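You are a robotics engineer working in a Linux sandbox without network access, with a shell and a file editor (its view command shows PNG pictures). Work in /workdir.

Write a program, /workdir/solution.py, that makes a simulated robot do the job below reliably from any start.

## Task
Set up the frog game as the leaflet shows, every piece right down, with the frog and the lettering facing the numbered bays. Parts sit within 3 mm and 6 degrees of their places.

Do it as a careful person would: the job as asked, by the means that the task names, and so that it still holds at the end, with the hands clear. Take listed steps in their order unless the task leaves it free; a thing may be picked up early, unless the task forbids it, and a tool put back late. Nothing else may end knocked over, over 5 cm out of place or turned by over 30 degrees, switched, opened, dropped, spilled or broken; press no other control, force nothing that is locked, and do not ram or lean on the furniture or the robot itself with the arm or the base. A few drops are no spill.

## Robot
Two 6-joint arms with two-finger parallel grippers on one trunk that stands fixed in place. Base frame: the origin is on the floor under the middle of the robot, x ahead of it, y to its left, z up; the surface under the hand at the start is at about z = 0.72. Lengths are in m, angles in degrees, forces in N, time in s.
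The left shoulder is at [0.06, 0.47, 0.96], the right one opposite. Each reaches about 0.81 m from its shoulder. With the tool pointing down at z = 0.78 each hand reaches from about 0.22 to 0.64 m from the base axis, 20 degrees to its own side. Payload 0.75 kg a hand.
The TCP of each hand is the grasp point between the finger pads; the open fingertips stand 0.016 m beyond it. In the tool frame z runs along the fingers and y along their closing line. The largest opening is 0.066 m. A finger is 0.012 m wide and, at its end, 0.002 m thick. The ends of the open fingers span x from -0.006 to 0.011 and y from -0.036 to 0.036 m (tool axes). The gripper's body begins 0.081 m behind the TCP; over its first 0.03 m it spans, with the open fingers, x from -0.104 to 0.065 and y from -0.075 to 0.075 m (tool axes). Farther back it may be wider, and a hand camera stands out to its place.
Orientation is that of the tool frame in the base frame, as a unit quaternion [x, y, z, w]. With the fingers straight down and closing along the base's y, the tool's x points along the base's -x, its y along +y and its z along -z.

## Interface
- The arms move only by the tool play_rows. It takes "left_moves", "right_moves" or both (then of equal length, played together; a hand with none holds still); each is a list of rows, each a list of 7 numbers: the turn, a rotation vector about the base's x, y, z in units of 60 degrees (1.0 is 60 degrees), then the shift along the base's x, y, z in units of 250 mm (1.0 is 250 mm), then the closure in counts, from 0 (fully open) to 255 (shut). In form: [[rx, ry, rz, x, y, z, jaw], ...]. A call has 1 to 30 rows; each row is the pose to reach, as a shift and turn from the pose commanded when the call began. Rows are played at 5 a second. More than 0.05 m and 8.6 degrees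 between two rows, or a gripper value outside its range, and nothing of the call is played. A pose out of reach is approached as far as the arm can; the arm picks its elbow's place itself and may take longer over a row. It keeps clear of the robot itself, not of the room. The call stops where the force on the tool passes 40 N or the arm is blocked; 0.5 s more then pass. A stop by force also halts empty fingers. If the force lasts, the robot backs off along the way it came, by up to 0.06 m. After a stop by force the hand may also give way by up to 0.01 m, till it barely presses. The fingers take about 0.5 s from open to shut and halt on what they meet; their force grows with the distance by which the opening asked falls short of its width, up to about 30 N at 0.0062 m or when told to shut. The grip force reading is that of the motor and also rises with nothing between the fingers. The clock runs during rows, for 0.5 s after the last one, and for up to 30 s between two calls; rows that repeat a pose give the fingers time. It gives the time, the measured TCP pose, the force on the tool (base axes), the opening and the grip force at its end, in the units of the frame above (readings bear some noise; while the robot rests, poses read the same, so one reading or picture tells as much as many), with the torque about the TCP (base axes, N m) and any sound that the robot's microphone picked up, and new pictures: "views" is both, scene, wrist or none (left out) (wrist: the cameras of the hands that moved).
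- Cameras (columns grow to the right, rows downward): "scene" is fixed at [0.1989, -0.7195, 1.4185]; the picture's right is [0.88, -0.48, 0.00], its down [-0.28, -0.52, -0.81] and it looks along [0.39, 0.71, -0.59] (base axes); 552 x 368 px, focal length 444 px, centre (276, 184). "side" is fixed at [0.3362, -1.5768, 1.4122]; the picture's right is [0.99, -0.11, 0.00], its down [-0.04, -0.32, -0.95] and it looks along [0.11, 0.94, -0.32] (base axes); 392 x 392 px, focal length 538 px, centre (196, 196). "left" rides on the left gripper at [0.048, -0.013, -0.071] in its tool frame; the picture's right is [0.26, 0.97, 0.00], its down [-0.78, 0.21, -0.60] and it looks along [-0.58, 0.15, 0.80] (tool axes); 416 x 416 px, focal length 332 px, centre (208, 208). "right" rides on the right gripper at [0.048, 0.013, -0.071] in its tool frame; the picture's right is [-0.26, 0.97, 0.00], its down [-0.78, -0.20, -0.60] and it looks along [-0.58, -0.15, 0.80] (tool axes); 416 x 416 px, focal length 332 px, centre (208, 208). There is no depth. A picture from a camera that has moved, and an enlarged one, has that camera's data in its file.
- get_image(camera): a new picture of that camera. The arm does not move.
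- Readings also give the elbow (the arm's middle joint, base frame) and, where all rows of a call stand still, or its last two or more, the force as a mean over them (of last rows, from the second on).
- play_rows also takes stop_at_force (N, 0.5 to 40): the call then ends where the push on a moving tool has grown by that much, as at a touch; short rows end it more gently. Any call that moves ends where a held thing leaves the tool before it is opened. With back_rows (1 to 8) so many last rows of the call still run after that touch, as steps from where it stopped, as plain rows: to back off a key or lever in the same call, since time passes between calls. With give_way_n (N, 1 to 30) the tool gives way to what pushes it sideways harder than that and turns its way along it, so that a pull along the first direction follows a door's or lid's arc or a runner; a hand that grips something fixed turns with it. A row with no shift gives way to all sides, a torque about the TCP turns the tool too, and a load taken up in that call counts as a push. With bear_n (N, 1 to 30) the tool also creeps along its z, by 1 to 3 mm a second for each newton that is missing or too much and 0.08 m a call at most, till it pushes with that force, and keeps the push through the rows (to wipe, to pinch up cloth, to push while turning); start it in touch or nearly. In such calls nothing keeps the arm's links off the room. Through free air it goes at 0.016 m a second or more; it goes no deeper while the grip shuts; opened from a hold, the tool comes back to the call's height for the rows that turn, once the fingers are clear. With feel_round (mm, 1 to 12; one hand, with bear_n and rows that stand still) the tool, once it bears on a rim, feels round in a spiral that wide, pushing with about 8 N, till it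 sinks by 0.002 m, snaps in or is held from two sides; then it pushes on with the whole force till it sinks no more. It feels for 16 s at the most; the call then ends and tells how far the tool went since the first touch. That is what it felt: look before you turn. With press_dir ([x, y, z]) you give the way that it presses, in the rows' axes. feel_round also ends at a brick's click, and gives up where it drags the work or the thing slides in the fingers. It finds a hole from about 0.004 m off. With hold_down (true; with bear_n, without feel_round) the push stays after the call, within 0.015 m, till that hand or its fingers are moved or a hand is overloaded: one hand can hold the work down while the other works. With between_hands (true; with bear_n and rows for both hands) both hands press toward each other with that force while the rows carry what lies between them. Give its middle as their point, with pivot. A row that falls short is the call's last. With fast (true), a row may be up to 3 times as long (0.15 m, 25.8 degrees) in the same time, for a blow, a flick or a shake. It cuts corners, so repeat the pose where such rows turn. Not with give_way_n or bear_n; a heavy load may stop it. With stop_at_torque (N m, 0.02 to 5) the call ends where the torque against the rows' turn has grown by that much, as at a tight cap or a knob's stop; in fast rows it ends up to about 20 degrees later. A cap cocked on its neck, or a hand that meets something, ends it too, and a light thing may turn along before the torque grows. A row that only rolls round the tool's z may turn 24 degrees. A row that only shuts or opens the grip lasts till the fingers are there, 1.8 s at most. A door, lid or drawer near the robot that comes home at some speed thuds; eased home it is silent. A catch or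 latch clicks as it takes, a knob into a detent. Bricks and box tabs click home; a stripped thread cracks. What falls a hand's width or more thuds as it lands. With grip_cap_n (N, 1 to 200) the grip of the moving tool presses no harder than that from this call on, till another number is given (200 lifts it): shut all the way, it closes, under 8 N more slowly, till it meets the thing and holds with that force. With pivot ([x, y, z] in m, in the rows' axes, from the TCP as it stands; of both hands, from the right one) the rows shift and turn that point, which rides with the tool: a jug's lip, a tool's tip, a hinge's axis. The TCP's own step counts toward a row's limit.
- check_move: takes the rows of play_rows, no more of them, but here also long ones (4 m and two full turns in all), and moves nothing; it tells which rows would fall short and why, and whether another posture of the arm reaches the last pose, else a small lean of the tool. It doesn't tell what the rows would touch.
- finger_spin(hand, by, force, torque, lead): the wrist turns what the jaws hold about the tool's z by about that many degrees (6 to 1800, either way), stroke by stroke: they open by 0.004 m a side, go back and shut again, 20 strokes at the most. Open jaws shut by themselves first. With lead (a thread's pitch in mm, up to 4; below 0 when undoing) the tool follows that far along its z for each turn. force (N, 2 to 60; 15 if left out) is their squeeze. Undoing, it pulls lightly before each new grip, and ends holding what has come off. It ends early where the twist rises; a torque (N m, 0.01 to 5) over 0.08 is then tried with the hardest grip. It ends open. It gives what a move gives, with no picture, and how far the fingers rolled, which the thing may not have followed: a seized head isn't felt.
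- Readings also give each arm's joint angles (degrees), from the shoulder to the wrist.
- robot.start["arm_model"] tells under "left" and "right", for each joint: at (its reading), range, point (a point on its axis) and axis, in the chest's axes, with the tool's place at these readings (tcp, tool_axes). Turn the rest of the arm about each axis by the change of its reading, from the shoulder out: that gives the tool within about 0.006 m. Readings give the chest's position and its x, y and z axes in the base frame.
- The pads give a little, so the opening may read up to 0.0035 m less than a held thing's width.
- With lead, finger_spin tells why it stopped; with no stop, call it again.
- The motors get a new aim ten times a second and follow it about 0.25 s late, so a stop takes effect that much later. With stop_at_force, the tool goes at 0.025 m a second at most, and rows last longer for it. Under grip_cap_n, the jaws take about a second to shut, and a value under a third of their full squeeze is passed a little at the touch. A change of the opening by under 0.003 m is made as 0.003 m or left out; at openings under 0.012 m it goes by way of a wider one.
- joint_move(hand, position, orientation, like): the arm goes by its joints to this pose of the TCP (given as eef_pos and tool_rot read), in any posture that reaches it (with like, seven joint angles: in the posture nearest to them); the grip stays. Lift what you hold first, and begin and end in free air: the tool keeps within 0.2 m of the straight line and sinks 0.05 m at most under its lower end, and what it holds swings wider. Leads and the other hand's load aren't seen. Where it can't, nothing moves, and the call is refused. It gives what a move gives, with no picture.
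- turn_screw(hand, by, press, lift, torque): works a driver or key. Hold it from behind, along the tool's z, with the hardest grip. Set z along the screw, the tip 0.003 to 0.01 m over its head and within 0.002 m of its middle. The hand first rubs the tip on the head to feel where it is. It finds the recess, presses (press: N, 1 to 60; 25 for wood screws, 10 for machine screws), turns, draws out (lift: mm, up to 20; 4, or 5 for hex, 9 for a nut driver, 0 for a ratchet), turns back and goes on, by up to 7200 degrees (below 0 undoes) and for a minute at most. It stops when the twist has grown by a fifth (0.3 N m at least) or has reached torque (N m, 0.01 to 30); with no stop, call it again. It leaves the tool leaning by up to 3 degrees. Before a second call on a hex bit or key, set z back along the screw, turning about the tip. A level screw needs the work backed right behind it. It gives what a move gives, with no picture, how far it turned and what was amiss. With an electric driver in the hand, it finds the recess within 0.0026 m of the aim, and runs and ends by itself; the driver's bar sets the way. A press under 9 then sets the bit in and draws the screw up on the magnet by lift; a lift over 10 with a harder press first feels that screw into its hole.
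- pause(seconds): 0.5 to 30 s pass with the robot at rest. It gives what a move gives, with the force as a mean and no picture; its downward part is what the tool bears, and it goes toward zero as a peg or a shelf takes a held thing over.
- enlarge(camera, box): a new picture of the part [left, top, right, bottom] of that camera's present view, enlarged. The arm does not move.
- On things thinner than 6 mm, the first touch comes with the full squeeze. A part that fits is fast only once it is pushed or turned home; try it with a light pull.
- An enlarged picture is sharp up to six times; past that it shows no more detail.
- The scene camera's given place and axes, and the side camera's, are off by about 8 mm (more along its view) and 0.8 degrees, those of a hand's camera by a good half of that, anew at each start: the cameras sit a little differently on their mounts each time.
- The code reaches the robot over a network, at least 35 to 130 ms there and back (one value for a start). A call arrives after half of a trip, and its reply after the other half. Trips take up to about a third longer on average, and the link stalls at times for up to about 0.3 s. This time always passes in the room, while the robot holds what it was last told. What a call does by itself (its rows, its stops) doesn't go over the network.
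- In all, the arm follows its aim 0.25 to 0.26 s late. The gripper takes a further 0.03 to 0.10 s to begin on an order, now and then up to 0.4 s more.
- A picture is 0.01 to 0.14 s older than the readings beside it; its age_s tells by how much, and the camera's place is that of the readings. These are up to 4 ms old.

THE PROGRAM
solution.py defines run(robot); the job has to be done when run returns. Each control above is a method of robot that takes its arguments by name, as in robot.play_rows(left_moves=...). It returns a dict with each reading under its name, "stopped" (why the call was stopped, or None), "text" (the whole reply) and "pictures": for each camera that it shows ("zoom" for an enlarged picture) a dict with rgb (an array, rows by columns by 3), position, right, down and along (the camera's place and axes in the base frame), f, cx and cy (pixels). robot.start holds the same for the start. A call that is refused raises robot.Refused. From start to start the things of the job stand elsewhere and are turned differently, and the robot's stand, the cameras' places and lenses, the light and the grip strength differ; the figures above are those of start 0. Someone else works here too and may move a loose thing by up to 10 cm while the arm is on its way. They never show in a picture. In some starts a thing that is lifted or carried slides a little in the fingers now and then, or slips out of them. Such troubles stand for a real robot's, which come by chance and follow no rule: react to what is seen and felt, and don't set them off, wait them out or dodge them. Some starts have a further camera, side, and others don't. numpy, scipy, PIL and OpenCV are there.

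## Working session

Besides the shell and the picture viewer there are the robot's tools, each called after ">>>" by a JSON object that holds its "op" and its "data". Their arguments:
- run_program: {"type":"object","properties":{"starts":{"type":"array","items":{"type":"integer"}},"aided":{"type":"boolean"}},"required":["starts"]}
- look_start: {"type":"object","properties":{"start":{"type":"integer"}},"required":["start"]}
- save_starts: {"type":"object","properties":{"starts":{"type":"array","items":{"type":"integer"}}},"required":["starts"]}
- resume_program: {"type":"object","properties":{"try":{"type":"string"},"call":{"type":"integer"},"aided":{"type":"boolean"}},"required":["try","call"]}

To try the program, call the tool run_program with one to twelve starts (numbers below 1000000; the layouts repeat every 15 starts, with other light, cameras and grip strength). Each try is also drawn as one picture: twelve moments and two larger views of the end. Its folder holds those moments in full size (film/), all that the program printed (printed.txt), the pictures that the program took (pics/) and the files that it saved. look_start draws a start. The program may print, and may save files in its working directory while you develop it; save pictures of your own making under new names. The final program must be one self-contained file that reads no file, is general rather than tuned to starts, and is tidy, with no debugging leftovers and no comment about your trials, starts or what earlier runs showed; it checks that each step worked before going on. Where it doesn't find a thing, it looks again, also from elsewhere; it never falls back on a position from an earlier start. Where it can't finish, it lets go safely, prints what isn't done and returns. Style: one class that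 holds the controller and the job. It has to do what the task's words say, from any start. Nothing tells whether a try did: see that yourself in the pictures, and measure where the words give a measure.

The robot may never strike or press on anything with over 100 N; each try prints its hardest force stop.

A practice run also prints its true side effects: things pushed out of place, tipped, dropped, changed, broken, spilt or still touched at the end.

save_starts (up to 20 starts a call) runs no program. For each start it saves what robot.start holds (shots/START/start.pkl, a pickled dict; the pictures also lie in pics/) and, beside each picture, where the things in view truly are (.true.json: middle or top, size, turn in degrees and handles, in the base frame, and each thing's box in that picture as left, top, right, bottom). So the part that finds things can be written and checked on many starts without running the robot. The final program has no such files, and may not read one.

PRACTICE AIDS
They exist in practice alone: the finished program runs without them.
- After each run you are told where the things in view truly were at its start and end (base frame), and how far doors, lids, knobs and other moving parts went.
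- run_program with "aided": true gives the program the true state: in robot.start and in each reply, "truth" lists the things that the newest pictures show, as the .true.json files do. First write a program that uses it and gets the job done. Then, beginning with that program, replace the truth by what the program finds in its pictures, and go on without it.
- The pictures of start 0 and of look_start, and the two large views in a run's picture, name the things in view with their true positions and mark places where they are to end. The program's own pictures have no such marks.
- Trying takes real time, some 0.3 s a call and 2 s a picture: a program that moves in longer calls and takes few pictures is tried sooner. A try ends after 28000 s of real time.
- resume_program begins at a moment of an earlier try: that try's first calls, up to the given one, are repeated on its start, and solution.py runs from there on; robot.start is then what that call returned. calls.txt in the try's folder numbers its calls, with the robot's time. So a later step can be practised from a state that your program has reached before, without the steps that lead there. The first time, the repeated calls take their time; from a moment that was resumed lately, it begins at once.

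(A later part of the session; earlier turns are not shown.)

```bash
cd /workdir && cat dev/src/50_plan.py
```

```text
    # --------------------------------------------------------------------- planning

    def obstacles(self, without):
        """Boxes round all but the named things."""
        room = [(pose, np.array(half), [], 0) for name, pose, half in ROOM if name not in without]
        return room + self.boxes(self.scene(without))

    @staticmethod
    def boxes(scene):
        """A box round each thing, with those of its solids inside; the robot gets a wider berth."""
        return [(pose @ shift(*form.centre), form.half,
                 [(inv(pose @ solid.frame), solid.half, solid.bevels) for solid in form.solids],
                 BERTH.get(name, 0)) for name, pose, form in scene]

    @staticmethod
    def gaps(points, obstacles, enough):
        """How far each point is from the obstacles, up to a distance that is enough."""
        least = np.full(len(points), float(enough))
        low, high = points.min(0), points.max(0)
        for pose, half, inner, berth in obstacles:
            extent = np.abs(pose[:3, :3]) @ half + enough + berth
            if (pose[:3, 3] - extent > high).any() or (pose[:3, 3] + extent < low).any():
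                continue
            near = np.flatnonzero((np.abs(apply(inv(pose), points)) < half + enough + berth).all(1))
            for back, size, bevels in (inner or [(inv(pose), half, ())]) if len(near) else ():
                local = apply(back, points[near])
                beyond = [box_distance(local, size), *(local @ plane[:3] + plane[3] for plane in bevels)]
                least[near] = np.minimum(least[near], np.max(beyond, axis=0) - berth)
        return least

    def clearance(self, points, obstacles, enough=40):
        return self.gaps(points, obstacles, enough).min()

    def arm_points(self, hand, joints, gap=None):
        parts = self.arm_parts(hand, joints, self.arms[hand].gap if gap is None else gap)
        return np.vstack([apply(pose, form.skin) for _, pose, form in parts])

    def strain(self, hand, tools):
        """How awkward the worst of these tool poses is for an arm; infinite out of reach."""
        worst, last = 0, None
        for tool in tools:
            joints = self.joints_for(hand, tool)
            if joints is None or last is not None and np.abs(joints - last).max() > 70:
                return np.inf
            room = np.minimum(joints - LOWEST, HIGHEST - joints) * [1, 1, 0.7, 1, 1, 1]
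            worst, last = max(worst, 3 * (ramp(room, 14, 0) ** 2).sum()), joints
        return worst

    def grasp_cost(self, hand, grip, pose, obstacles):
        """The cost of taking or leaving a thing at this pose with this grasp."""
        tool = pose @ grip.tool
        tools = [tool, tool @ shift(z=-STANDOFF), shift(z=LIFT) @ tool]
        cost = self.strain(hand, tools) if tool[2, 2] < -0.1 else np.inf
        if cost == np.inf or grip.erect not in (None, pose[2, 2] > 0.9):
            return np.inf
        room = min(self.clearance(self.arm_points(hand, self.joints_for(hand, tool), grip.opening), obstacles, 14)
                   for tool in tools[:2])
        return cost + 4 * ramp(room, 14, 3) ** 2 + self.failures[hand, id(grip)] if room > 3 else np.inf

    @staticmethod
    def load_cost(name, joints):
        """Under the frog's weight, the friction of a stretched arm reads as a collision."""
        spare = joints[2] - LADEN_BEND if name == 'frog' else np.inf
        return 6 * ramp(spare, 6, -4) if spare > -4 else np.inf

    @staticmethod
    def carry_cost(hand, grip, start, goal):
        """Long ways cost, and so does tilting what is only roughly held."""
        ups = [links(hand, joints)[-1][2, :3] for joints in np.linspace(start, goal, 3 * grip.rough)]
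        return np.abs(goal - start) @ PACE / 15 + 5 * norm(np.diff(ups, 2, axis=0))

    def pick_options(self, name, ignore=()):
        """Cost, hand and grasp of every way to take a part as it is, the best first."""
        holder = self.frames[name].parent
        if holder in self.arms:
            return [(0, holder, Record(**{**vars(self.arms[holder].grip), 'tool': inv(self.frames[name].local)}))]
        obstacles, pose = self.obstacles([name, *ignore, *self.arms]), self.pose(name)
        options = [(grip.cost + self.grasp_cost(hand, grip, pose, obstacles), hand, grip)
                   for hand in self.arms for grip in GRASPS[kind(name)]]
        return sorted((option for option in options if option[0] < np.inf), key=lambda option: option[0])

    def best_transfer(self, name, options, base, seat):
        """The best of these grasps for seating a part, and the way round in which it goes."""
        obstacles = self.obstacles([name, *self.arms])
        best = Record(cost=np.inf)
        for cost, hand, grip in options:
            for twin in TWINS[kind(name)] if cost < best.cost and not grip.rough else ():
                pose = self.pose(base) @ seat @ twin
                total = cost + 4 * (pose @ grip.tool)[2, 1] ** 2
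                if total < best.cost:
                    total += self.grasp_cost(hand, grip, pose, obstacles)
                if total < best.cost:
                    total += self.load_cost(name, self.joints_for(hand, pose @ grip.tool))
                if total < best.cost:
                    best = Record(cost=total, hand=hand, grip=grip, seat=seat @ twin)
        return best

    def free_sockets(self, name):
        """The empty sockets that a part fits."""
        taken = [self.pose(part)[:3, 3] for part in self.known & set(SEATS) if self.frames[part].parent in BASES]
        return [(base, seat) for part, base, seat in SOCKETS if kind(part) == kind(name)
                and all(norm(apply(self.pose(base), seat[:3, 3]) - place) > 10 for place in taken)]

    def stopovers(self, name):
        """Places for a part, each as a base or None, a pose in it and a cost."""
        twins = TWINS[kind(name)]
        if 'board' in name or name in PACKED and (self.tries < 5 or self.frames[name].parent not in self.arms):
            yield from ((base, seat @ twin, 0) for base, seat in self.free_sockets(name) for twin in twins)
        crowd = self.obstacles([name, 'table', *self.arms])
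        rests = [stance @ twin for stance in STANCES[kind(name)][:4] for twin in twins if np.abs(twin[2, :3]).max() > 0.99]
        count = 2000 if self.is_loose(name) and 'board' not in name else 0
        for spot in self.random.uniform((250, -480, TABLE), (680, 480, TABLE), (count, 3)):
            room = self.clearance(spot[None], crowd, 200) - norm(SHAPES[kind(name)].half[:2])
            for yaw in self.random.uniform(0, 360, 8 * (room > 25)):
                yield None, upright(*spot, yaw) @ self.random.choice(rests), 2 * ramp(room, 70, 25)

    def best_stopover(self, name, options):
        """Where to put a part so that it can be taken better, by the same hand or the other."""
        obstacles = self.obstacles([name, *self.arms])
        onward = []
        for hand, grip in product(self.arms, GRASPS[kind(name)]):
            costs = [self.best_transfer(name, [(grip.cost, hand, grip)], *place).cost
                     for place in [('case', SEATS[name]), *self.free_sockets(name)]]
            rights = grip.rough and grip.erect is None and 0.6 < abs(grip.tool[0, 2]) < 0.9
            righting = grip.cost + 10 * grip.tool[2, 2] if rights else min(costs)
            onward.append((min(costs[0], 16 + righting), hand, grip))
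        onward.sort(key=lambda way: way[0])

        def outlook(pose, enough):
            least = 40 + min(norm(pose[:3, 3] - SHOULDER[hand]) for hand in self.arms) / 25
            for cost, hand, grip in onward:
                if cost < min(least, enough):
                    least = min(least, cost + self.grasp_cost(hand, grip, pose, obstacles))
            return least

        starts = [self.reach(hand, self.pose(name) @ grip.tool) for _, hand, grip in options]
        best, now = Record(cost=np.inf, later=np.inf, gain=0), outlook(self.pose(name), np.inf)
        for count, (base, local, crowding) in enumerate(self.stopovers(name)):
            if count > 1200 and best.gain > 3:
                break
            pose, later = self.pose(base) @ local, None
            for (cost, hand, grip), start in zip(options, starts):
                tool = pose @ grip.tool
                joints = self.joints_for(hand, tool) if cost < best.cost and tool[2, 2] < -0.2 else None
                if joints is None:
                    continue
                cost += crowding + self.carry_cost(hand, grip, start, joints) + self.load_cost(name, joints)
                if cost < best.cost and later is None:
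                    later = outlook(pose, best.cost - options[0][0])
                if cost < best.cost and cost + later < best.cost:
                    cost += later + self.grasp_cost(hand, grip, pose, obstacles)
                    if cost < best.cost:
                        best = Record(cost=cost, later=later, gain=now - later, hand=hand, grip=grip, base=base, seat=local)
        return best

    def best_handover(self, giver, name):
        """A posture in which to hold a board out, and the grasp with which the other hand takes it."""
        taker, crowd = OTHER[giver], self.obstacles([name, *self.arms])
        onward = [(min(self.best_transfer(name, [(grip.cost, taker, grip)], 'case', SEATS[name]).cost,
                       20 + abs(grip.cost - 4)), grip) for grip in GRASPS[kind(name)] if not grip.rough]
        best = Record(cost=np.inf)
        for spot in self.random.uniform((280, -100, 1000), (430, 100, 1100), (4000, 3)):
            pose = shift(*spot) @ exp(self.random.normal(size=6) * [2, 2, 2, 0, 0, 0])
            tool = pose @ inv(self.frames[name].local)
            effort = self.strain(giver, [tool, tool @ shift(z=-STANDOFF)])
            if effort == np.inf:
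                continue
            joints = self.reach(giver, tool)
            skin = np.vstack([self.arm_points(giver, joints), apply(pose, SHAPES[kind(name)].skin)])
            obstacles = crowd + self.boxes(self.arm_parts(giver, joints, self.arms[giver].grip.opening))
            for cost, grip in onward if self.clearance(skin, crowd) > 25 else ():
                if effort + cost < best.cost:
                    cost += effort + self.grasp_cost(taker, grip, pose, obstacles)
                    best = min(best, Record(cost=cost, joints=joints, grip=grip), key=lambda way: way.cost)
        return best

    def best_nudge(self, name):
        """A push with the shut fingers that takes a fallen part nearer and into the open."""
        pose, crowd = self.pose(name), self.obstacles([name, *self.arms])
        skin = apply(pose, SHAPES[kind(name)].skin)
        middle, best = skin.mean(0), Record(cost=np.inf)
        for hand, way, far in product(self.arms, circle(16), (35, 65, 95)):
            end, move = middle + way * far, shift(*way * far)
            before, after = norm([middle, end] - SHOULDER[hand], axis=1)
            if after > max(before, 600) or any(
                    self.clearance(skin + way * step + [0, 0, 6], crowd) < 1 for step in range(10, far, 10)):
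                continue
            outlook = max(abs(after - 520) - 60, 0) / 5 - self.clearance(end + [[0, 0, 45]], crowd, 45) / 3
            pad = middle + way * (((skin - middle) @ way).min() - 13)
            for yaw, lean in product(range(0, 360, 30), (0, 20, 35, 50)):
                for grip in grasp(pad, yaw, lean, 0, outlook, flat_depth(lean), inv(pose)):
                    cost = grip.cost
                    for share in (0, 1, 0.5):
                        if cost < best.cost:
                            cost += self.grasp_cost(hand, grip, shift(*way * far * share) @ pose, crowd)
                    if cost < best.cost:
                        best = Record(cost=cost, hand=hand, grip=grip, move=move)
        return best

    def is_loose(self, name):
        return self.frames[name].parent not in BASES or name not in PACKED or self.pose(name)[2, 2] < 0.9

    def remoteness(self, base, parts):
        """A function that tells for poses of a base how hard these parts are to seat."""
        def stretch(hand, wrists):
            beyond = np.maximum(norm(wrists - SHOULDER[hand], axis=-1) - 550, 0) / 12
            return np.minimum(beyond ** 2, 8 + beyond)

        terms = []
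        for name in parts:
            pose, held = self.pose(name), self.frames[name].parent in self.arms
            options = self.pick_options(name)
            hand = options[0][1] if options else 'left' if pose[1, 3] > 0 else 'right'
            costs, wrists = [], []
            known = {id(grip): cost for cost, taker, grip in options if taker == hand}
            for grip in [options[0][2]] if held else GRASPS[kind(name)]:
                wrist = apply(grip.tool, [0, 0, -HAND])
                seats = np.array([apply(SEATS[name] @ twin, wrist) for twin in TWINS[kind(name)]])
                seats = seats[seats[:, 2] > (130 if name == 'wheel' else 0)]
                if grip.rough or not len(seats):
                    continue
                if base == 'case':
                    cost = known.get(id(grip), grip.cost + 12 + stretch(hand, apply(pose, wrist)))
                    if self.is_loose(name) and min((rest @ grip.tool)[2, 2] for rest in STANCES[kind(name)]) < -0.3:
                        cost = min(cost, grip.cost + 3)
                    costs += [cost] * len(seats)
                    wrists += list(seats)
                else:
                    guess = grip.cost + 4 + stretch(hand, apply(self.pose('case'), seats)).min()
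                    costs.append(min(guess, self.best_transfer(name, [(grip.cost, hand, grip)], 'case', SEATS[name]).cost))
                    wrists.append(apply(inv(self.pose(base)) @ pose, wrist))
            terms.append((1 if terms else 3, hand, np.array(costs), np.array(wrists)))

        def measure(poses):
            return sum(weight * (costs + stretch(hand, wrists @ poses[:, :3, :3].transpose(0, 2, 1)
                                                 + poses[:, None, :3, 3])).min(1)
                       for weight, hand, costs, wrists in terms)
        return measure

    def best_stroke(self, base, measure, ignore=()):
        """The straight pull or push that lowers a measure of a base's pose the most."""
        family, start = self.family(base), self.pose(base)
        now, strokes = measure(start[None])[0], []
        for member in [base] if base == 'case' else family:
            local = inv(start) @ self.pose(member)
            for handle, way in product(HANDLES.get(kind(member), ()), circle(24)):
                pad, poses = apply(local, handle.pad), [start]
                while len(poses) < (26 if handle.inward is None else 13):
                    if handle.inward is not None and poses[-1][:3, :3] @ handle.inward @ way < 0.94:
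                        break
                    point = apply(poses[-1], pad)
                    lever = (point - poses[-1][:3, 3]) * [1, 1, 0]
                    swing = np.cross(lever, 10 * way)[2] / (lever @ lever + (0.9 * norm(SHAPES[base].half[:2])) ** 2)
                    poses.append(upright(*point + 10 * way, np.degrees(swing)) @ shift(*-point) @ poses[-1])
                gains = now - measure(np.array(poses)) - 0.08 * np.arange(len(poses))
                gains[:3] = 0
                strokes.append((gains, poses, member, local, handle))
        crowd = self.obstacles([*family, *ignore, 'table', *self.arms])
        skin = np.vstack([apply(inv(start) @ self.pose(name), SHAPES[kind(name)].skin[::3]) for name in family])
        needed = min(15, self.clearance(apply(start, skin), crowd) - 4)
        best = Record(gain=0, worth=0)
        for gains, poses, member, local, handle in sorted(strokes, key=lambda stroke: -stroke[0].max()):
            if gains.max() <= max(best.worth, 1.5):
                break
            free = next((i for i, pose in enumerate(poses)
                         if self.clearance(apply(pose, skin), crowd, 15) < needed), len(poses))
            for hand, grip in product(self.arms, handle.grips):
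                tools = [pose @ local @ grip.tool for pose in poses[:free]]
                reached = next((i for i, tool in enumerate(tools) if self.strain(hand, [tools[0], tool]) == np.inf), free)
                if self.held(hand) or reached < 2 or gains[:reached].max() <= best.worth:
                    continue
                last = gains[:reached].argmax()
                cost = (grip.cost + self.grasp_cost(hand, grip, start @ local, self.obstacles([member, *self.arms]))
                        + self.grasp_cost(hand, grip, poses[last] @ local, crowd))
                worth = gains[last] / (1 + cost / 40 + self.failures[hand, id(handle)])
                if worth > best.worth:
                    best = Record(gain=gains[last], worth=worth, base=base, member=member, hand=hand,
                                  handle=handle, grip=grip, move=poses[last] @ inv(start))
        return best
```

```bash
cd /workdir && cat dev/src/70_handle.py
```

```text
    # --------------------------------------------------------------------- handling

    def confirm(self, hand, name):
        """Looks at a thing and what it rides on, and breaks off if it has been moved."""
        before, root = self.pose(name), self.root(name)
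        points = self.landmarks(name)
        view = self.picture(hand, np.vstack([points, points.mean(0) + circle(8) * 45]))
        seen = self.observe(view, hand, root)
        if seen and root != name and self.observe(view, hand, name) is False and self.is_loose(name):
            self.lose(name)
        if seen is False or name not in self.known or norm((self.pose(name) - before)[:3, 3]) > 8:
            raise Setback(f'the {name} is not where it was')

    def close_in(self, hand, name, grip):
        """Brings the open fingers round a thing, watching that it stays, and shuts them."""
        def tool(back):
            return self.pose(name) @ grip.tool @ shift(z=-back)

        arm = self.arms[hand]
        self.failures[hand, id(grip)] += 1
        self.make_way(hand, self.line(hand, tool(STANDOFF), tool(0), 200))
        self.travel(hand, self.reach(hand, tool(STANDOFF)), gap=grip.opening)
        self.confirm(hand, name)
        arm.grip, arm.engaged = grip, True
        self.glide(hand, tool(STANDOFF - 20))
        self.confirm(hand, name)
        self.settle(hand, tool(0))
        if name in PACKED and abs(self.pose(name)[2, 1]) > 0.95 and not self.held(OTHER[hand]):
            # The fingertips touch down beside a part that lies flat.
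            self.follow(hand, self.commands(hand, self.line(hand, self.pose(hand), shift(z=-2) @ tool(0), 5)))
        if grip.width:
            self.set_gap(hand, 0, 5)
            if arm.gap < grip.width / 4 and name in self.pending() and name != self.held(OTHER[hand]):
                self.lose(name)
            if not max(0.9 * grip.width - 1.6, 0.6) < arm.gap < grip.width + 3 + 6 * (grip.rough or name == 'case'):
                raise Setback(f'the fingers did not close on the {name} as they should')
        self.failures[hand, id(grip)] -= 1

    def let_go(self, hand):
        """Opens the fingers and draws them back the way they came."""
        arm = self.arms[hand]
        self.relax(hand)
        self.set_gap(hand, arm.grip.opening)
        arm.engaged = False
        ways = [self.pose(hand) @ shift(z=-STANDOFF * share) for share in (1, 0.8, 0.6, 0.4)]
        self.glide(hand, next((tool for tool in ways if self.joints_for(hand, tool, LEEWAY) is not None), ways[-1]), 40)

    def draw_in(self, hand):
        """Drags a heavy part along the table till the elbow is bent enough to lift it."""
        start = self.pose(hand)
        bend = LADEN_BEND + 10 * norm(start[:2, 2])
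        inward = unit(SHOULDER[hand] - apply(start, [0, 0, -HAND]))[:2]
        for _ in range(4):
            if self.joints(hand)[2] > bend:
                break
            ways = (shift(*inward * far, 3) @ start for far in range(5, 200, 5))
            tool = next(tool for tool in ways if self.reach(hand, tool)[2] > bend + 4)
            self.play(hand, self.commands(hand, self.line(hand, self.pose(hand), tool, 15)))

    def clasp(self, hand, name, grip):
        """Grips a part, which from then on rides with the hand."""
        root = self.root(name)
        self.close_in(hand, name, grip)
        # The pads square the part up; along them it stays as it stood.
        askew = log(inv(self.pose(hand)) @ self.pose(name) @ grip.tool) * [0, 1, 0, 1, 0, 1]
        into = adjoint(grip.tool)
        cov = into @ spread(4 if grip.rough else 1.5, (1, 0.6, 1)) @ into.T
        if root == 'frog':
            self.draw_in(hand)
        self.loosen(root, spread((0, 0, 1), (2, 2, 0)))
        self.assume(name, hand, exp(askew) @ inv(grip.tool), cov)
        self.lost.pop(name, None)
        self.tries = 0

    def take(self, hand, name, grip):
        """Grips a part and lifts it clear."""
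        self.clasp(hand, name, grip)
        self.glide(hand, shift(z=PEG + 3) @ self.pose(hand), 8)
        # What lay on its side may swing down in a rough grasp.
        hangs = (grip.rough or name == 'frog') and abs(self.pose(name)[2, 2]) < 0.6
        self.glide(hand, shift(z=LIFT - PEG + 30 * hangs) @ self.pose(hand))
        self.arms[hand].engaged = False
        if hangs:
            self.check_hold(hand, name)

    def hand_over(self, giver, name, way):
        """Passes the held part to the other hand."""
        if way.cost == np.inf:
            raise Setback(f'the other hand cannot take the {name}')
        self.travel(OTHER[giver], REST, False)
        self.travel(giver, way.joints)
        self.check_hold(giver, name)
        self.clasp(OTHER[giver], name, way.grip)
        self.let_go(giver)
        self.arms[OTHER[giver]].engaged = False
        self.travel(giver, REST, False)

    def surroundings(self, name, base):
        """Points on a part, and round it on the base below."""
        points = self.landmarks(name)
        below = np.vstack([points[:10], points.mean(0) + circle(10) * 55])
        below[:, 2] = self.pose(base)[2, 3] if base else TABLE
        return np.vstack([points, below])

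    def watch(self, hand, name, base, earlier):
        """Has the other hand look, from a new side, at a part and the base under it."""
        viewer, points = OTHER[hand], self.surroundings(name, base)
        form = SHAPES[kind(name)]
        size = norm(form.half)
        if not any(self.face(viewer, points, (190 + size, far + size), (low, 60), earlier, [name], form.paint)
                   for far, low in ((320, 22), (560, 15))):
            return None
        earlier.append(self.joints(viewer))
        view = self.picture(viewer, points)
        if base and self.observe(view, viewer, base) is False:
            raise Setback(f'the {base} is not where it was')
        seen = self.observe(view, viewer, name)
        return self.find_swung(view, hand, name) if seen is False else seen

    def find_swung(self, view, hand, name):
        """Seeks a part that has swung between the pads."""
        pinch, camera = self.pose(hand) @ shift(z=TIP - 4), self.pose(OTHER[hand] + ' camera')
        poses = [pinch @ turn('y', angle) @ inv(pinch) @ self.pose(name) for angle in range(-84, 85, 12)]
        fits = [self.align(view, camera, pose, self.members(name), self.slack(name) + spread(3, 4)) for pose in poses]
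        fit, pose = max(zip(fits, poses), key=lambda trial: trial[0].matched)
        if fit.score < 0.65:
            return False
        self.assume(name, hand, inv(self.pose(hand)) @ pose @ exp(fit.twist), self.slack(name) + spread(2, 3))
        return self.observe(view, OTHER[hand], name)

    def check_hold(self, hand, name):
        """Looks how a part sits in the fingers, and breaks off if it has swung."""
        before, earlier = self.frames[name].local, []
        for _ in range(4):
            seen = self.watch(hand, name, None, earlier)
            if seen:
                break
        if seen is False or np.degrees(norm(log(inv(before) @ self.frames[name].local)[:3])) > 12:
            raise Setback(f'the {name} has turned in the fingers')

    def work_in(self, hand, name, goal, entry):
        """Lowers a part into its seat, circling a little so that it finds its way in."""
        point, against = goal[:3, 3], np.zeros(2)
        steps, tool = self.wrist_steps(hand, point), goal @ inv(self.frames[name].local)

        def height():
            return self.pose(name)[2, 3] - point[2]

        def press(top, bottom, radius, rows):
            drift = (self.pose(hand) - tool)[:2, 3]
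            against[:] -= unit(drift) * np.clip(norm(drift) - 1, 0, 3)
            path = [self.reach(hand, shift(*against, top + (bottom - top) * share) @ tool) for share in eased(rows)]
            commands = self.commands(hand, path)
            commands[:, 3:] = (path + self.neutral(hand) - self.joints(hand))[:, 3:]
            phase = np.arange(rows) * 2 * np.pi / 7
            circling = np.c_[np.cos(phase), np.sin(phase), 0.4 * np.sin(phase * 0.62)] * radius
            circling *= ramp(np.minimum(np.arange(rows) + 1, np.arange(rows)[::-1]), 0, 4)[:, None]
            self.follow(hand, commands + circling @ steps.T, 2)

        aim = entry - 5
        press(height(), aim, 1.5, 24)
        for radius in (3, 4.5):
            if height() > entry - 3:
                press(aim, aim - 1, radius, 28)
                aim -= 1
        if height() > entry - 3:
            return
        press(aim, -1.5, 1.5, 24)
        for depth in (1.5, 4.5):
            if height() > 0.8:
                press(-depth, -depth - 3, 2.5, 18)

    def glance(self, hand, name, base):
        """Looks at a part and the base under it with both cameras, from where they are.

        Tells whether they agree with its being there."""
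        self.loosen(name, self.slack(name) / 100)
        seen = []
        for viewer in (OTHER[hand], hand):
            view = self.picture(viewer, self.surroundings(name, base))
            self.observe(view, viewer, base)
            seen.append(self.observe(view, viewer, name))
        return True in seen or False not in seen

    def doubt(self, name, other):
        """The standard deviation of a thing's place as seen from another, in its worst direction."""
        matrix = self.relative(name, other)[3:]
        return np.sqrt(np.linalg.eigvalsh(matrix @ self.cov @ matrix.T)[-1])

    def seat(self, hand, name, base, seat):
        """Carries the held part over its seat, lines it up by sight and puts it in."""
        def tool(lift):
            # A side board comes down a little way off the back board.
            away = shift(x=-0.5 * (lift - entry - 4) * (kind(name) == 'side'))
            return shift(z=lift) @ self.pose(base) @ seat @ away @ inv(self.frames[name].local)

        entry, earlier, sighted = 12 if name == 'wheel' else PEG, [], False
        self.make_way(hand, self.line(hand, tool(LIFT), tool(0), 200))
        self.travel(hand, self.reach(hand, tool(LIFT)))
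        self.arms[hand].engaged = True
        self.loosen(name, self.slack(name) / 50)
        for _ in range(7):
            seen = self.watch(hand, name, base, earlier)
            if seen is False:
                self.loosen(name, self.slack(name))
            if seen:
                self.glide(hand, tool(entry + (10 if sighted else 16)))
                if sighted and self.glance(hand, name, base) and self.doubt(name, base) < 1.1:
                    break
            sighted = sighted or seen
        else:
            raise Setback(f'cannot make out how the {name} sits in the fingers')
        self.settle(hand, tool(entry + 4))
        self.work_in(hand, name, self.pose(base) @ seat, entry)
        self.loosen(base, spread((0, 0, 0.2), (0.5, 0.5, 0)))
        seen = self.glance(hand, name, base)
        miss = (self.pose(name) - self.pose(base) @ seat)[:3, 3]
        if not seen or norm(miss[:2]) > 3.5 or miss[2] > entry / 3:
            raise Setback(f'the {name} did not go in')
        self.assume(name, base, seat, SEATED[kind(name)] + spread(0.5, (0.3, 0.3, 1.5)))
        self.let_go(hand)
        if not self.glance(hand, name, base) or (self.frames[name].local - seat)[2, 3] > 2:
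            raise Setback(f'the {name} is not right down')

    def stand(self, hand, name, pose):
        """Sets the held part down on the table."""
        def tool(lift):
            return shift(z=lift) @ pose @ inv(self.frames[name].local)

        self.make_way(hand, self.line(hand, tool(LIFT), tool(0), 200))
        self.travel(hand, self.reach(hand, tool(LIFT)))
        if self.tries < 2:
            self.check_hold(hand, name)
        self.arms[hand].engaged = True
        self.glide(hand, tool(8), 30 if self.tries < 2 else 10)
        self.follow(hand, self.commands(hand, self.line(hand, self.pose(hand), tool(-3), 5)))
        self.assume(name, None, pose, spread((0.05, 0.05, 4), (3, 3, 0.2)) if pose[2, 2] > 0.99 else spread(4, 3))
        self.let_go(hand)

    def nudge(self, name, push):
        """Pushes a fallen part along, after which it has to be found again."""
        if push.cost == np.inf:
            raise Setback(f'cannot get at the {name}')
        self.close_in(push.hand, name, push.grip)
        self.glide(push.hand, push.move @ self.pose(push.hand), 20)
        self.lose(name)
        self.lost[name] = (push.move @ self.pose(name))[:3, 3]
        self.let_go(push.hand)

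    def slide(self, stroke):
        """Pulls or pushes a base along the table."""
        hand, base = stroke.hand, stroke.base
        self.travel(OTHER[hand], REST, False)
        self.close_in(hand, stroke.member, stroke.grip)
        start = self.pose(base)
        self.homes.setdefault(base, start)
        self.failures[hand, id(stroke.handle)] += 0.5
        if not stroke.grip.width:
            self.glide(hand, self.pose(hand) @ shift(z=PUSH_GAP - 6), 20)
        tool = self.pose(hand)
        way = (stroke.move @ tool - tool)[:3, 3]
        path = self.line(hand, tool, shift(*unit(way) * (2 if stroke.grip.width else 6)) @ stroke.move @ tool, 25)
        path = np.pad(path, ((4, 5), (0, 0)), 'edge')
        # The arm leans into the drag and lifts a little; else it would press the base down.
        drag = TABLE_FRICTION * self.weight(base) * (unit(way) + [0, 0, 0.3])
        leads = [give(hand, joints, drag * min(row / 8, 1)) for row, joints in enumerate(path)]
        self.play(hand, self.commands(hand, path) + leads)
        moved = self.pose(hand) @ inv(tool) @ start
        self.assume(base, None, upright(*moved[:2, 3], TABLE, yaw_of(moved)) @ STANCES[base][0],
                    spread((0.05, 0.05, 8), (15, 15, 0.2)))
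        self.let_go(hand)
        if not self.observe(self.picture(hand), hand, base):
            self.inspect(self.viewer(base), base, 1)
        if (self.pose(base) @ inv(start) @ tool - tool)[:3, 3] @ way > 0.5 * way @ way:
            self.failures[hand, id(stroke.handle)] -= 0.5
```

```bash
cd /workdir && cat dev/src/60_move.py
```

```text
    # ----------------------------------------------------------------------- moving

    def lag(self, hand, joints, heading):
        """How far each joint's command has to lead it, going this way, against friction and weight."""
        stretch = max(norm(apply(links(hand, joints)[-1], [0, 0, -0.7 * HAND])[:2]) / 500, 0.45)
        rising = np.array([0.12, -0.1 - 0.25 * stretch, 0, 0.2, 0.1, 0.2])
        falling = np.array([-0.12, 0.4 - 2.4 * stretch, -0.85, -0.2, -0.35, -0.2])
        sag = give(hand, joints, np.array([0, 0, self.weight(hand)]))
        learnt = self.arms[hand].learnt
        return sag + 0.6 * np.abs(sag) * heading + np.where(heading > 0, rising + learnt[1], falling + learnt[0])

    def play(self, hand, commands, **options):
        """Plays joint commands, one a row; tells whether all of them ran."""
        arm = self.arms[hand]
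        path = [arm.command]
        for command in commands:
            count = int(strides(hand, [path[-1], command])[0] / 0.95) + 1
            path += list(np.linspace(path[-1], command, count + 1)[1:])
        for first in range(1, len(path), 30):
            before = links(hand, arm.command)[-1]
            tools = [links(hand, command)[-1] for command in path[first:first + 30]]
            rows = [np.r_[np.degrees(log(tool @ inv(before))[:3]) / 60,
                          (tool - before)[:3, 3] / 250, arm.jaw].tolist() for tool in tools]
            reply = self.take_readings(self.robot.play_rows(**{hand + '_moves': rows}, **options))
            arm.command = path[first + len(rows) - 1]
            if reply['stopped'] or any('out of reach' in key for key in reply):
                # A stop resets the commands of both arms.
                for either in self.arms.values():
                    either.command, either.in_step = either.read, False
                return False
        return True

    def synchronise(self, hand):
        """Makes the robot's own idea of the commanded pose the same as ours."""
        arm = self.arms[hand]
        command = self.neutral(hand)
        tool = shift(*SHOULDER[hand]) @ links(hand, command)[-1]
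        try:
            self.take_readings(self.robot.joint_move(
                hand=hand, position=(tool[:3, 3] / 1000).tolist(),
                orientation=Rotation.from_matrix(tool[:3, :3]).as_quat().tolist(),
                like=np.insert(command, 2, 0).tolist()))
        except self.robot.Refused:
            return
        arm.command, arm.in_step = command, True

    def commands(self, hand, path):
        """Commands that take the true joints along a path, despite offsets and friction."""
        arm = self.arms[hand]
        last, commands = self.joints(hand), []
        extra = arm.command - arm.read - self.lag(hand, last, arm.heading)
        for joints in path:
            moving = np.abs(joints - last) > 0.05
            arm.heading = np.where(moving, np.sign(joints - last), arm.heading)
            last, extra = np.where(moving, joints, last), extra * ~moving
            commands.append(joints - arm.offsets + self.lag(hand, joints, arm.heading) + extra)
        return np.array(commands)

    def follow(self, hand, commands, rest=3):
        if not self.play(hand, [*commands, *[commands[-1]] * rest]):
            raise Setback(f'the {hand} arm was stopped')

    def reach(self, hand, tool):
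        joints = self.joints_for(hand, tool, LEEWAY)
        if joints is None:
            raise Setback(f'the {hand} arm does not reach')
        return joints

    def line(self, hand, origin, tool, speed):
        """The joints, row by row, along a straight move of the tool."""
        twist = log(inv(origin) @ tool)
        count = int(max(norm(twist[3:]), 200 * norm(twist[:3])) * 5 / speed) + 2
        return np.array([self.reach(hand, origin @ exp(twist * share)) for share in eased(count)])

    def glide(self, hand, tool, speed=30.0):
        """A straight move through free air, which also teaches the joints' present lag."""
        arm, start = self.arms[hand], self.joints(hand)
        path = self.line(hand, self.pose(hand), tool, speed)
        self.follow(hand, self.commands(hand, path), 5)
        miss = np.clip(path[-1] - self.joints(hand), -0.6, 0.6) * (np.abs(path[-1] - start) > 0.25)
        arm.learnt[(arm.heading > 0).astype(int), range(6)] += 0.35 * miss
        arm.learnt = np.clip(arm.learnt, -0.9, 0.9)

    def wrist_steps(self, hand, point):
        """Steps of the wrist that shift a point by a millimetre in x or y, or turn it a degree.

        Shoulder and elbow have too much friction for such small moves."""
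        twists = joint_twists(hand, self.joints(hand), shift(*-point) @ self.pose(hand + ' base'))[:, 3:]
        effect = np.vstack([twists[3:5], np.degrees(twists[2]), 0.08 * np.eye(3)])
        return np.vstack([np.zeros((3, 3)), np.linalg.pinv(effect)[:, :3]])

    def settle(self, hand, tool):
        """Glides to a pose, and again if the joints stuck on the way."""
        for _ in range(3):
            self.glide(hand, tool, 20)
            miss = norm((tool - self.pose(hand))[:3, 3] * [1, 1, 0.7])
            if miss < 1.7:
                break
        if miss > 6:
            self.arms[hand].in_step = False
            raise Setback(f'the {hand} hand does not get to its place')

    def relax(self, hand):
        """Eases the command back to where the arm is, so that it no longer pushes."""
        arm = self.arms[hand]
        self.play(hand, np.linspace(arm.command, self.neutral(hand), 6)[1:])

    def neutral(self, hand):
        read = self.arms[hand].read
        return read + (self.lag(hand, read, 1) + self.lag(hand, read, -1)) / 2

    def set_gap(self, hand, gap, rest=4):
        arm = self.arms[hand]
        arm.jaw = float(np.clip(255 * (1 - gap / OPEN), 0, 255))
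        self.play(hand, [arm.command] * rest)

    def route(self, hand, goal, effort):
        """Corners of a joint path that keeps the arm and its load clear, or None."""
        load = self.family(hand)[1:]
        start = self.joints(hand)
        # An arm may begin inside a zone that is only kept clear as a precaution.
        obstacles = [obstacle for obstacle in self.obstacles([hand, *load])
                     if obstacle[2] or self.clearance(self.arm_points(hand, start), [obstacle]) > -10]
        carried = [apply(self.frames[name].local, SHAPES[kind(name)].skin) for name in load]

        def room(joints):
            points = [apply(self.tool_at(hand, joints), skin) for skin in carried]
            return self.gaps(np.vstack([self.arm_points(hand, joints), *points]), obstacles, 40)

        def clear(a, b):
            # Near its ends, the path may be as tight as they are.
            length, done = 45 * np.abs(b - a) @ PACE + 1e-6, 0
            while done < length:
                joints = a + (b - a) * done / length
                need = np.min([np.minimum(0.8 * gaps, gaps - 2) + 20 * ramp(np.abs(joints - end) @ PACE, 1, 6)
                               for end, gaps in ends], axis=0)
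                spare = (room(joints) - np.minimum(need, 20)).min()
                if spare < 0:
                    return False
                done += spare + 14
            return True

        def shortened(corners):
            skip = next((i for i in range(len(corners) - 1, 1, -1) if clear(corners[0], corners[i])), 1)
            return corners[:1] + shortened(corners[skip:]) if corners else []

        ends = [(start, room(start)), (goal, room(goal))]
        if clear(start, goal):
            return [start, goal]
        # Two trees of paths grow from the ends, first straight up and then at random.
        trees = [[start]], [[goal]]
        for attempt in range(effort):
            side, wild = attempt % 2, attempt >= 8
            branch = trees[side][self.random.integers(len(trees[side])) if wild else -1]
            step = HOIST + wild * self.random.normal(size=6) * self.random.uniform(1, 6) / PACE
            branch = branch + [np.clip(branch[-1] + step, LOWEST, HIGHEST)]
            if clear(branch[-1], branch[-2]):
                trees[side].append(branch)
                other = min(trees[1 - side], key=lambda path: np.abs(path[-1] - branch[-1] - HOIST) @ PACE)
                if clear(branch[-1], other[-1]):
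                    return shortened(other + branch[::-1] if side else branch + other[::-1])
        return None

    def sweep(self, hand, corners, pace):
        """Moves the joints from corner to corner, at this share of their full speed."""
        path, shares = [], np.linspace(0, 1, 21)
        for a, b in zip(corners, corners[1:]):
            rows = np.r_[0, strides(hand, np.linspace(a, b, 21)).cumsum()] / pace
            path += [a + (b - a) * np.interp(share * rows[-1], rows, shares) for share in eased(int(rows[-1]) + 4)]
        self.follow(hand, self.commands(hand, path))

    def travel(self, hand, goal, may_ask=True, gap=OPEN):
        """Goes to a posture round all that is known, sending the other arm away if need be."""
        if not self.arms[hand].in_step:
            self.synchronise(hand)
        may_ask = may_ask and not self.held(OTHER[hand])
        if may_ask:
            self.make_way(hand, [goal])
        free = not self.held(hand)
        if free and gap < self.arms[hand].gap - 2:
            self.set_gap(hand, gap)
        corners = self.route(hand, goal, 30)
        if corners is None and may_ask:
            self.travel(OTHER[hand], REST, False)
        corners = corners or self.route(hand, goal, 1500)
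        if corners is None:
            raise Setback('there is no clear way')
        self.sweep(hand, corners, 0.8 if free else 0.6)
        if free and gap > self.arms[hand].gap + 2:
            self.set_gap(hand, gap)

    def make_way(self, hand, postures):
        """Sends the other arm to rest if it is idle and near any of these postures."""
        other = self.obstacles([hand, 'stand', *self.things, *(name for name, _, _ in ROOM)])
        near = any(self.clearance(self.arm_points(hand, joints), other) < 35 for joints in postures)
        if near and not self.held(OTHER[hand]):
            self.travel(OTHER[hand], REST, False)
```

```bash
cd /workdir && cat dev/src/10_geom.py
```

```text
"""Sets up the frog game with two soft arms, guided by their hand cameras.

One Kalman filter holds the arms' calibration and the pose of every thing. It is fed by
fitting the things' outlines to pictures; while one hand works, the other one watches.
Lengths are in millimetres and angles in degrees, but a twist is (radians, millimetres).
"""
from collections import Counter
from itertools import islice, product
from types import SimpleNamespace as Record

import cv2
import numpy as np
from numpy.linalg import norm
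from scipy.ndimage import binary_dilation, grey_closing, white_tophat
from scipy.spatial import ConvexHull
from scipy.spatial.transform import Rotation

# Raised where a step does not go as planned; the job then looks again and starts it anew.
Setback = RuntimeError


# ---------------------------------------------------------------------------- poses

def shift(x=0.0, y=0.0, z=0.0):
    pose = np.eye(4)
    pose[:3, 3] = x, y, z
    return pose


def turn(axis, angle):
    i, j = {'x': (1, 2), 'y': (2, 0), 'z': (0, 1)}[axis]
    pose = np.eye(4)
    pose[i, i] = pose[j, j] = np.cos(np.radians(angle))
    pose[j, i] = np.sin(np.radians(angle))
    pose[i, j] = -pose[j, i]
    return pose


def upright(x, y, z, yaw=0.0):
    return shift(x, y, z) @ turn('z', yaw)


def yaw_of(pose):
    return np.degrees(np.arctan2(pose[1, 0], pose[0, 0]))


def wrap(angle):
    return (angle + 180) % 360 - 180


def inv(pose):
    back = np.eye(4)
    back[:3, :3] = pose[:3, :3].T
    back[:3, 3] = -pose[:3, 3] @ pose[:3, :3]
    return back


def apply(pose, points):
    return np.asarray(points) @ pose[:3, :3].T + pose[:3, 3]


def unit(vectors):
    return vectors / (norm(vectors, axis=-1, keepdims=True) + 1e-12)


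def exp(twist):
    pose = shift(*twist[3:])
    pose[:3, :3] = Rotation.from_rotvec(twist[:3]).as_matrix()
    return pose


def log(pose):
    return np.r_[Rotation.from_matrix(pose[:3, :3]).as_rotvec(), pose[:3, 3]]


def adjoint(pose):
    """Takes a twist in the pose's own frame to the frame in which the pose is given."""
    matrix = np.zeros((6, 6))
    matrix[:3, :3] = matrix[3:, 3:] = pose[:3, :3]
    matrix[3:, :3] = np.cross(pose[:3, 3], pose[:3, :3].T).T
    return matrix


def spread(degrees, millimetres):
    """The covariance of a twist with these standard deviations."""
    return np.diag(np.r_[np.radians(degrees) * np.ones(3), np.ones(3) * millimetres] ** 2)


def eased(count):
    """Shares of a way, up to 1, that begin and end gently."""
    steps = np.minimum(np.minimum(np.arange(count) + 1, count - np.arange(count)), 4)
    return steps.cumsum() / steps.sum()


def circle(count):
    angles = np.arange(count) * 2 * np.pi / count
    return np.c_[np.cos(angles), np.sin(angles), np.zeros(count)]


# --------------------------------------------------------------------------- solids

def convex(points, paint, frame=np.eye(4)):
    """The convex hull of points given in a frame, whose axes also align its bounding box.

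    Its bevels are the large faces that cut across that box."""
    points = np.asarray(points, float)
    low, high = points.min(0), points.max(0)
    hull = ConvexHull(apply(frame, points))
    normals = hull.equations[:, :3]
    edges = [(*np.delete(hull.simplices[a], k), a, b)
             for a, others in enumerate(hull.neighbors) for k, b in enumerate(others)
             if a < b and normals[a] @ normals[b] < 0.99999]
    frame = frame @ shift(*(low + high) / 2)
    areas = norm(np.cross(*np.diff(hull.points[hull.simplices.T], axis=0)), axis=1) / 2
    large = np.unique((hull.equations[areas > 500] @ frame).round(4), axis=0)
    return Record(paint=paint, frame=frame, half=(high - low) / 2, hull=hull, edges=np.array(edges),
                  round=False, planes=np.unique(hull.equations.round(6), axis=0),
                  bevels=[plane for plane in large if np.abs(plane[:3]).max() < 0.99])


def box(xs, ys, zs, paint, frame=np.eye(4)):
    return convex(list(product(xs, ys, zs)), paint, frame)


def plate(corners, thickness, paint):
    return convex([(x, y * thickness, z) for x, z in corners for y in (-0.5, 0.5)], paint)


def rod(rings, paint, frame):
    """A turned solid along the frame's z, from (radius, z) pairs."""
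    return convex(np.vstack([circle(16) * r + [0, 0, z] for r, z in rings]), paint, frame)


def egg(centre, radii, pitch, paint):
    rings = [circle(12) * np.cos(a) + [0, 0, np.sin(a)] for a in np.radians(range(-88, 89, 22))]
    solid = convex(np.vstack(rings) * radii, paint, shift(*centre) @ turn('x', pitch))
    solid.round = True
    return solid


def shape(solids, holes=(), step=8.0):
    """A rigid thing: solids, holes in its plane z = 0, and points all over its skin."""
    points = []
    for solid in solids:
        for a, b, c in solid.hull.points[solid.hull.simplices]:
            n = int(max(norm(a - b), norm(b - c), norm(c - a)) / step) + 1
            i, j = np.triu_indices(n + 1)
            points.append(a + np.outer(i / n, b - a) + np.outer(1 - j / n, c - a))
    points = np.vstack([solid.hull.points for solid in solids] + points)
    low, high = points.min(0), points.max(0)
    keep = np.unique(np.floor(points / step), axis=0, return_index=True)[1]
    return Record(solids=solids, holes=holes, skin=points[keep], paint=solids[0].paint,
                  centre=(low + high) / 2, half=(high - low) / 2)


def box_distance(points, half):
    """Signed distance from a box about the origin."""
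    beyond = np.abs(points) - half
    return norm(np.maximum(beyond, 0), axis=-1) + np.minimum(beyond.max(-1), 0)


def hit(solid, eyes, rays):
    """How far each ray runs before it enters the solid."""
    if solid.round:
        start = apply(inv(solid.frame), eyes) / solid.half
        way = rays @ solid.frame[:3, :3] / solid.half
        a, b = (way * way).sum(1), (way * start).sum(1)
        root = b * b - a * ((start * start).sum(1) - 1)
        return np.where((root > 0) & (b < 0), (-b - np.sqrt(np.abs(root))) / a, np.inf)
    slope = rays @ solid.planes[:, :3].T + 1e-12
    reach = -(eyes @ solid.planes[:, :3].T + solid.planes[:, 3]) / slope
    enter = np.where(slope < 0, reach, -np.inf).max(1)
    leave = np.where(slope > 0, reach, np.inf).min(1)
    return np.where((enter < leave) & (enter > 0), enter, np.inf)


def cast(scene, eyes, targets):
    """Distance, owner and paint of what the rays towards the targets meet first."""
    eyes = np.broadcast_to(eyes, targets.shape)
    rays = unit(targets - eyes)
    depth = np.full(len(rays), np.inf)
    owner, paint = np.full((2, len(rays)), '', object)

    def passing(start, way, centre, radius):
        offset = centre - start
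        along = np.maximum((offset * way).sum(1), 0)
        return np.flatnonzero((offset * offset).sum(1) - along ** 2 < radius ** 2)

    for name, pose, form in scene:
        near = passing(eyes, rays, apply(pose, form.centre), norm(form.half))
        start, way = apply(inv(pose), eyes[near]), rays[near] @ pose[:3, :3]
        for solid in form.solids if len(near) else ():
            some = passing(start, way, solid.frame[:3, 3], norm(solid.half))
            if len(some):
                reach = hit(solid, start[some], way[some])
                first = reach < depth[near[some]]
                index = near[some[first]]
                depth[index], owner[index], paint[index] = reach[first], name, solid.paint
        mine = owner[near] == name
        spots = start[mine] + way[mine] * depth[near[mine], None]
        for x, y, *size in form.holes:
            offsets = spots - [x, y, 0]
            beyond = norm(offsets, axis=1) - size if len(size) == 1 else box_distance(offsets, [*size, 0])
            paint[near[mine][beyond < CHAMFER]] = 'hole'
    return depth, owner, paint


def silhouette(solid, eye, step):
    """Points along a solid's outline as seen from the eye, and the outward normals there."""
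    if solid.round:
        seen_from = apply(inv(solid.frame), eye) / solid.half
        across = np.linalg.svd(seen_from[None])[2][[1, 2, 0]]
        far = seen_from @ seen_from
        ring = circle(int(2 * np.pi * solid.half.mean() / step) + 3) @ across
        ring = ring * np.sqrt(abs(1 - 1 / far)) + seen_from / far
        return (apply(solid.frame, ring * solid.half),
                unit(ring / solid.half) @ solid.frame[:3, :3].T)
    heights = solid.hull.equations @ np.r_[eye, 1]
    edges = solid.edges[heights[solid.edges[:, 2:]].prod(1) < 0]
    start, end = solid.hull.points[edges[:, 0]], solid.hull.points[edges[:, 1]]
    lengths = norm(end - start, axis=1)
    marks = np.arange(step / 2, lengths.sum() - 1e-6, step)
    index = np.searchsorted(lengths.cumsum(), marks)
    way = unit(end - start)[index]
    points = end[index] - way * (lengths.cumsum()[index] - marks)[:, None]
    normals = unit(np.cross(way, points - eye))
    outward = np.sign((normals * (points - solid.hull.points.mean(0))).sum(1))
    # At a grazing angle, a flat face mirrors its surroundings and does not show its paint.
    faces = edges[index, 2:]
    sharp = solid.hull.equations[faces, :3].prod(1).sum(1) < 0.5
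    plain = ~sharp | (heights[faces].max(1) / norm(points - eye, axis=1) > GRAZING.get(solid.paint, 0))
    return points[plain], (normals * outward[:, None])[plain]


def rim(hole, eye, step):
    """The same for the dark inside of a chamfered hole, round or square."""
    if len(hole) == 3:
        flat = circle(max(8, int(2 * np.pi * hole[2] / step)))
        points = flat * hole[2]
    else:
        flat = np.repeat(circle(4), 5, axis=0)
        along = np.tile(np.linspace(-0.65, 0.65, 5), 4)[:, None]
        points = (flat + flat[:, [1, 0, 2]] * along) * [*hole[2:], 0]
    points = points + [*hole[:2], 0]
    view = eye - points
    chamfer_hidden = (view * flat).sum(1) > view[:, 2]
    points = points + CHAMFER * np.where(chamfer_hidden[:, None], flat, [0, 0, -1])
    normals = unit(np.cross(np.cross([0, 0, 1], flat), view))
    return points, normals * np.sign((normals * flat).sum(1))[:, None]
```

```bash
cd /workdir && cat dev/ksim.py; ls runs 2>/dev/null | tail -3; ls; cat dev/log.sh; ls tmp | head -50
```

```text
from tools import *
import traceback
class K(FrogGame):
    def inspect(s,*a):pass
    def seek(s,*a):pass
    def review(s):pass
    def travel(s,*a,**k):pass
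    def withdraw(s):pass
    def take(s,h,n,grip):
        s.log.append(f"{h[0]}:{n.replace(' board','')}({grip.cost:.0f}{'r' if grip.rough else ''})");s.assume(n,h,inv(grip.tool),spread(0,0));s.arms[h].grip=grip;s.tries=0
    def seat(s,h,n,b,seat): s.assume(n,b,seat,spread(0,0));s.log+=['via '+b]*int(b!='case' or norm((seat-SEATS[n])[:3,3])>1)
    def hand_over(s,h,n,w):
        if w.cost==np.inf: raise Setback('no handover')
        s.log.append('HO%.0f'%w.cost);s.take(OTHER[h],n,w.grip)
    def stand(s,h,n,p): s.assume(n,None,p,spread(0,0));s.log.append('stand%d,%d'%tuple(p[:2,3]))
    def take_stock(s):pass
    def nudge(s,n,p):
        if p.cost==np.inf: raise Setback('no nudge')
        P=p.move@s.pose(n);c=apply(P,SHAPES[kind(n)].centre);b=next((b for b in BASES if s.overhang(c,b)<0),None);s.log.append('nudge%d,%d'%tuple(c[:2]))
        if not b and kind(n)!='frog':
            st=min(STANCES[kind(n)],key=lambda t:norm(t[2,:3]-P[2,:3]));P=upright(*c[:2],720,yaw_of(P@inv(st))+s.random.normal()*20)@st
            while s.clearance(apply(P,SHAPES[kind(n)].skin),s.obstacles([n,'table',*s.arms]))<0:P=shift(*unit(p.move[:3,3])*3)@P
        s.assume(n,b,inv(s.pose(b))@P,spread(0,0))
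    def slide(s,k):
        s.homes.setdefault(k.base,s.pose(k.base));P=k.move@s.pose(k.base);s.frames[k.base].local=P
        s.log.append(f"[{k.hand[0]} {'pull' if k.grip.width else 'push'} {k.base} {P[0,3]:.0f},{P[1,3]:.0f},{yaw_of(P):.0f}]")
for k in map(int,sys.argv[1:]):
    g=game();g.__class__=K;g.log=[];layout(g,k%15);t=time.time()
    try:g.run()
    except Setback as e:g.log.append('FAIL '+str(e))
    except Exception:traceback.print_exc()
    print(k,' '.join(g.log[:40]),{b:int(norm((g.pose(b)-h)[:2,3])) for b,h in g.homes.items()},round(time.time()-t),flush=True)
038_start244
038_start247
038_start252
dev
keep
mont.py
pics
runs
shots
solution.py
start0
tmp
#!/bin/bash
# log.sh RUNPREFIX [pattern] [maxlines]
for d in runs/$1*; do echo "== $d"; grep -E "${2:-TAKE|SEAT|STAND|SLID|SETBACK|TRUEMOVE|REPLY|REFUSED|gap [a-z]+ 0|WORKED}" $d/dbg.txt | grep '^\[' | sed -E 's/ +/ /g; s/RuntimeError//' | cut -c1-${W:-170} | head -${3:-14}; done
a.png
b.png
e.py
e2.py
f.py
f1.txt
f2.txt
finds.pkl
k1
k1.txt
k2
k2.txt
lay.py
layouts.pkl
rect.py
t.py
tr1.pkl
tr11.pkl
tr4.pkl
views.pkl
```

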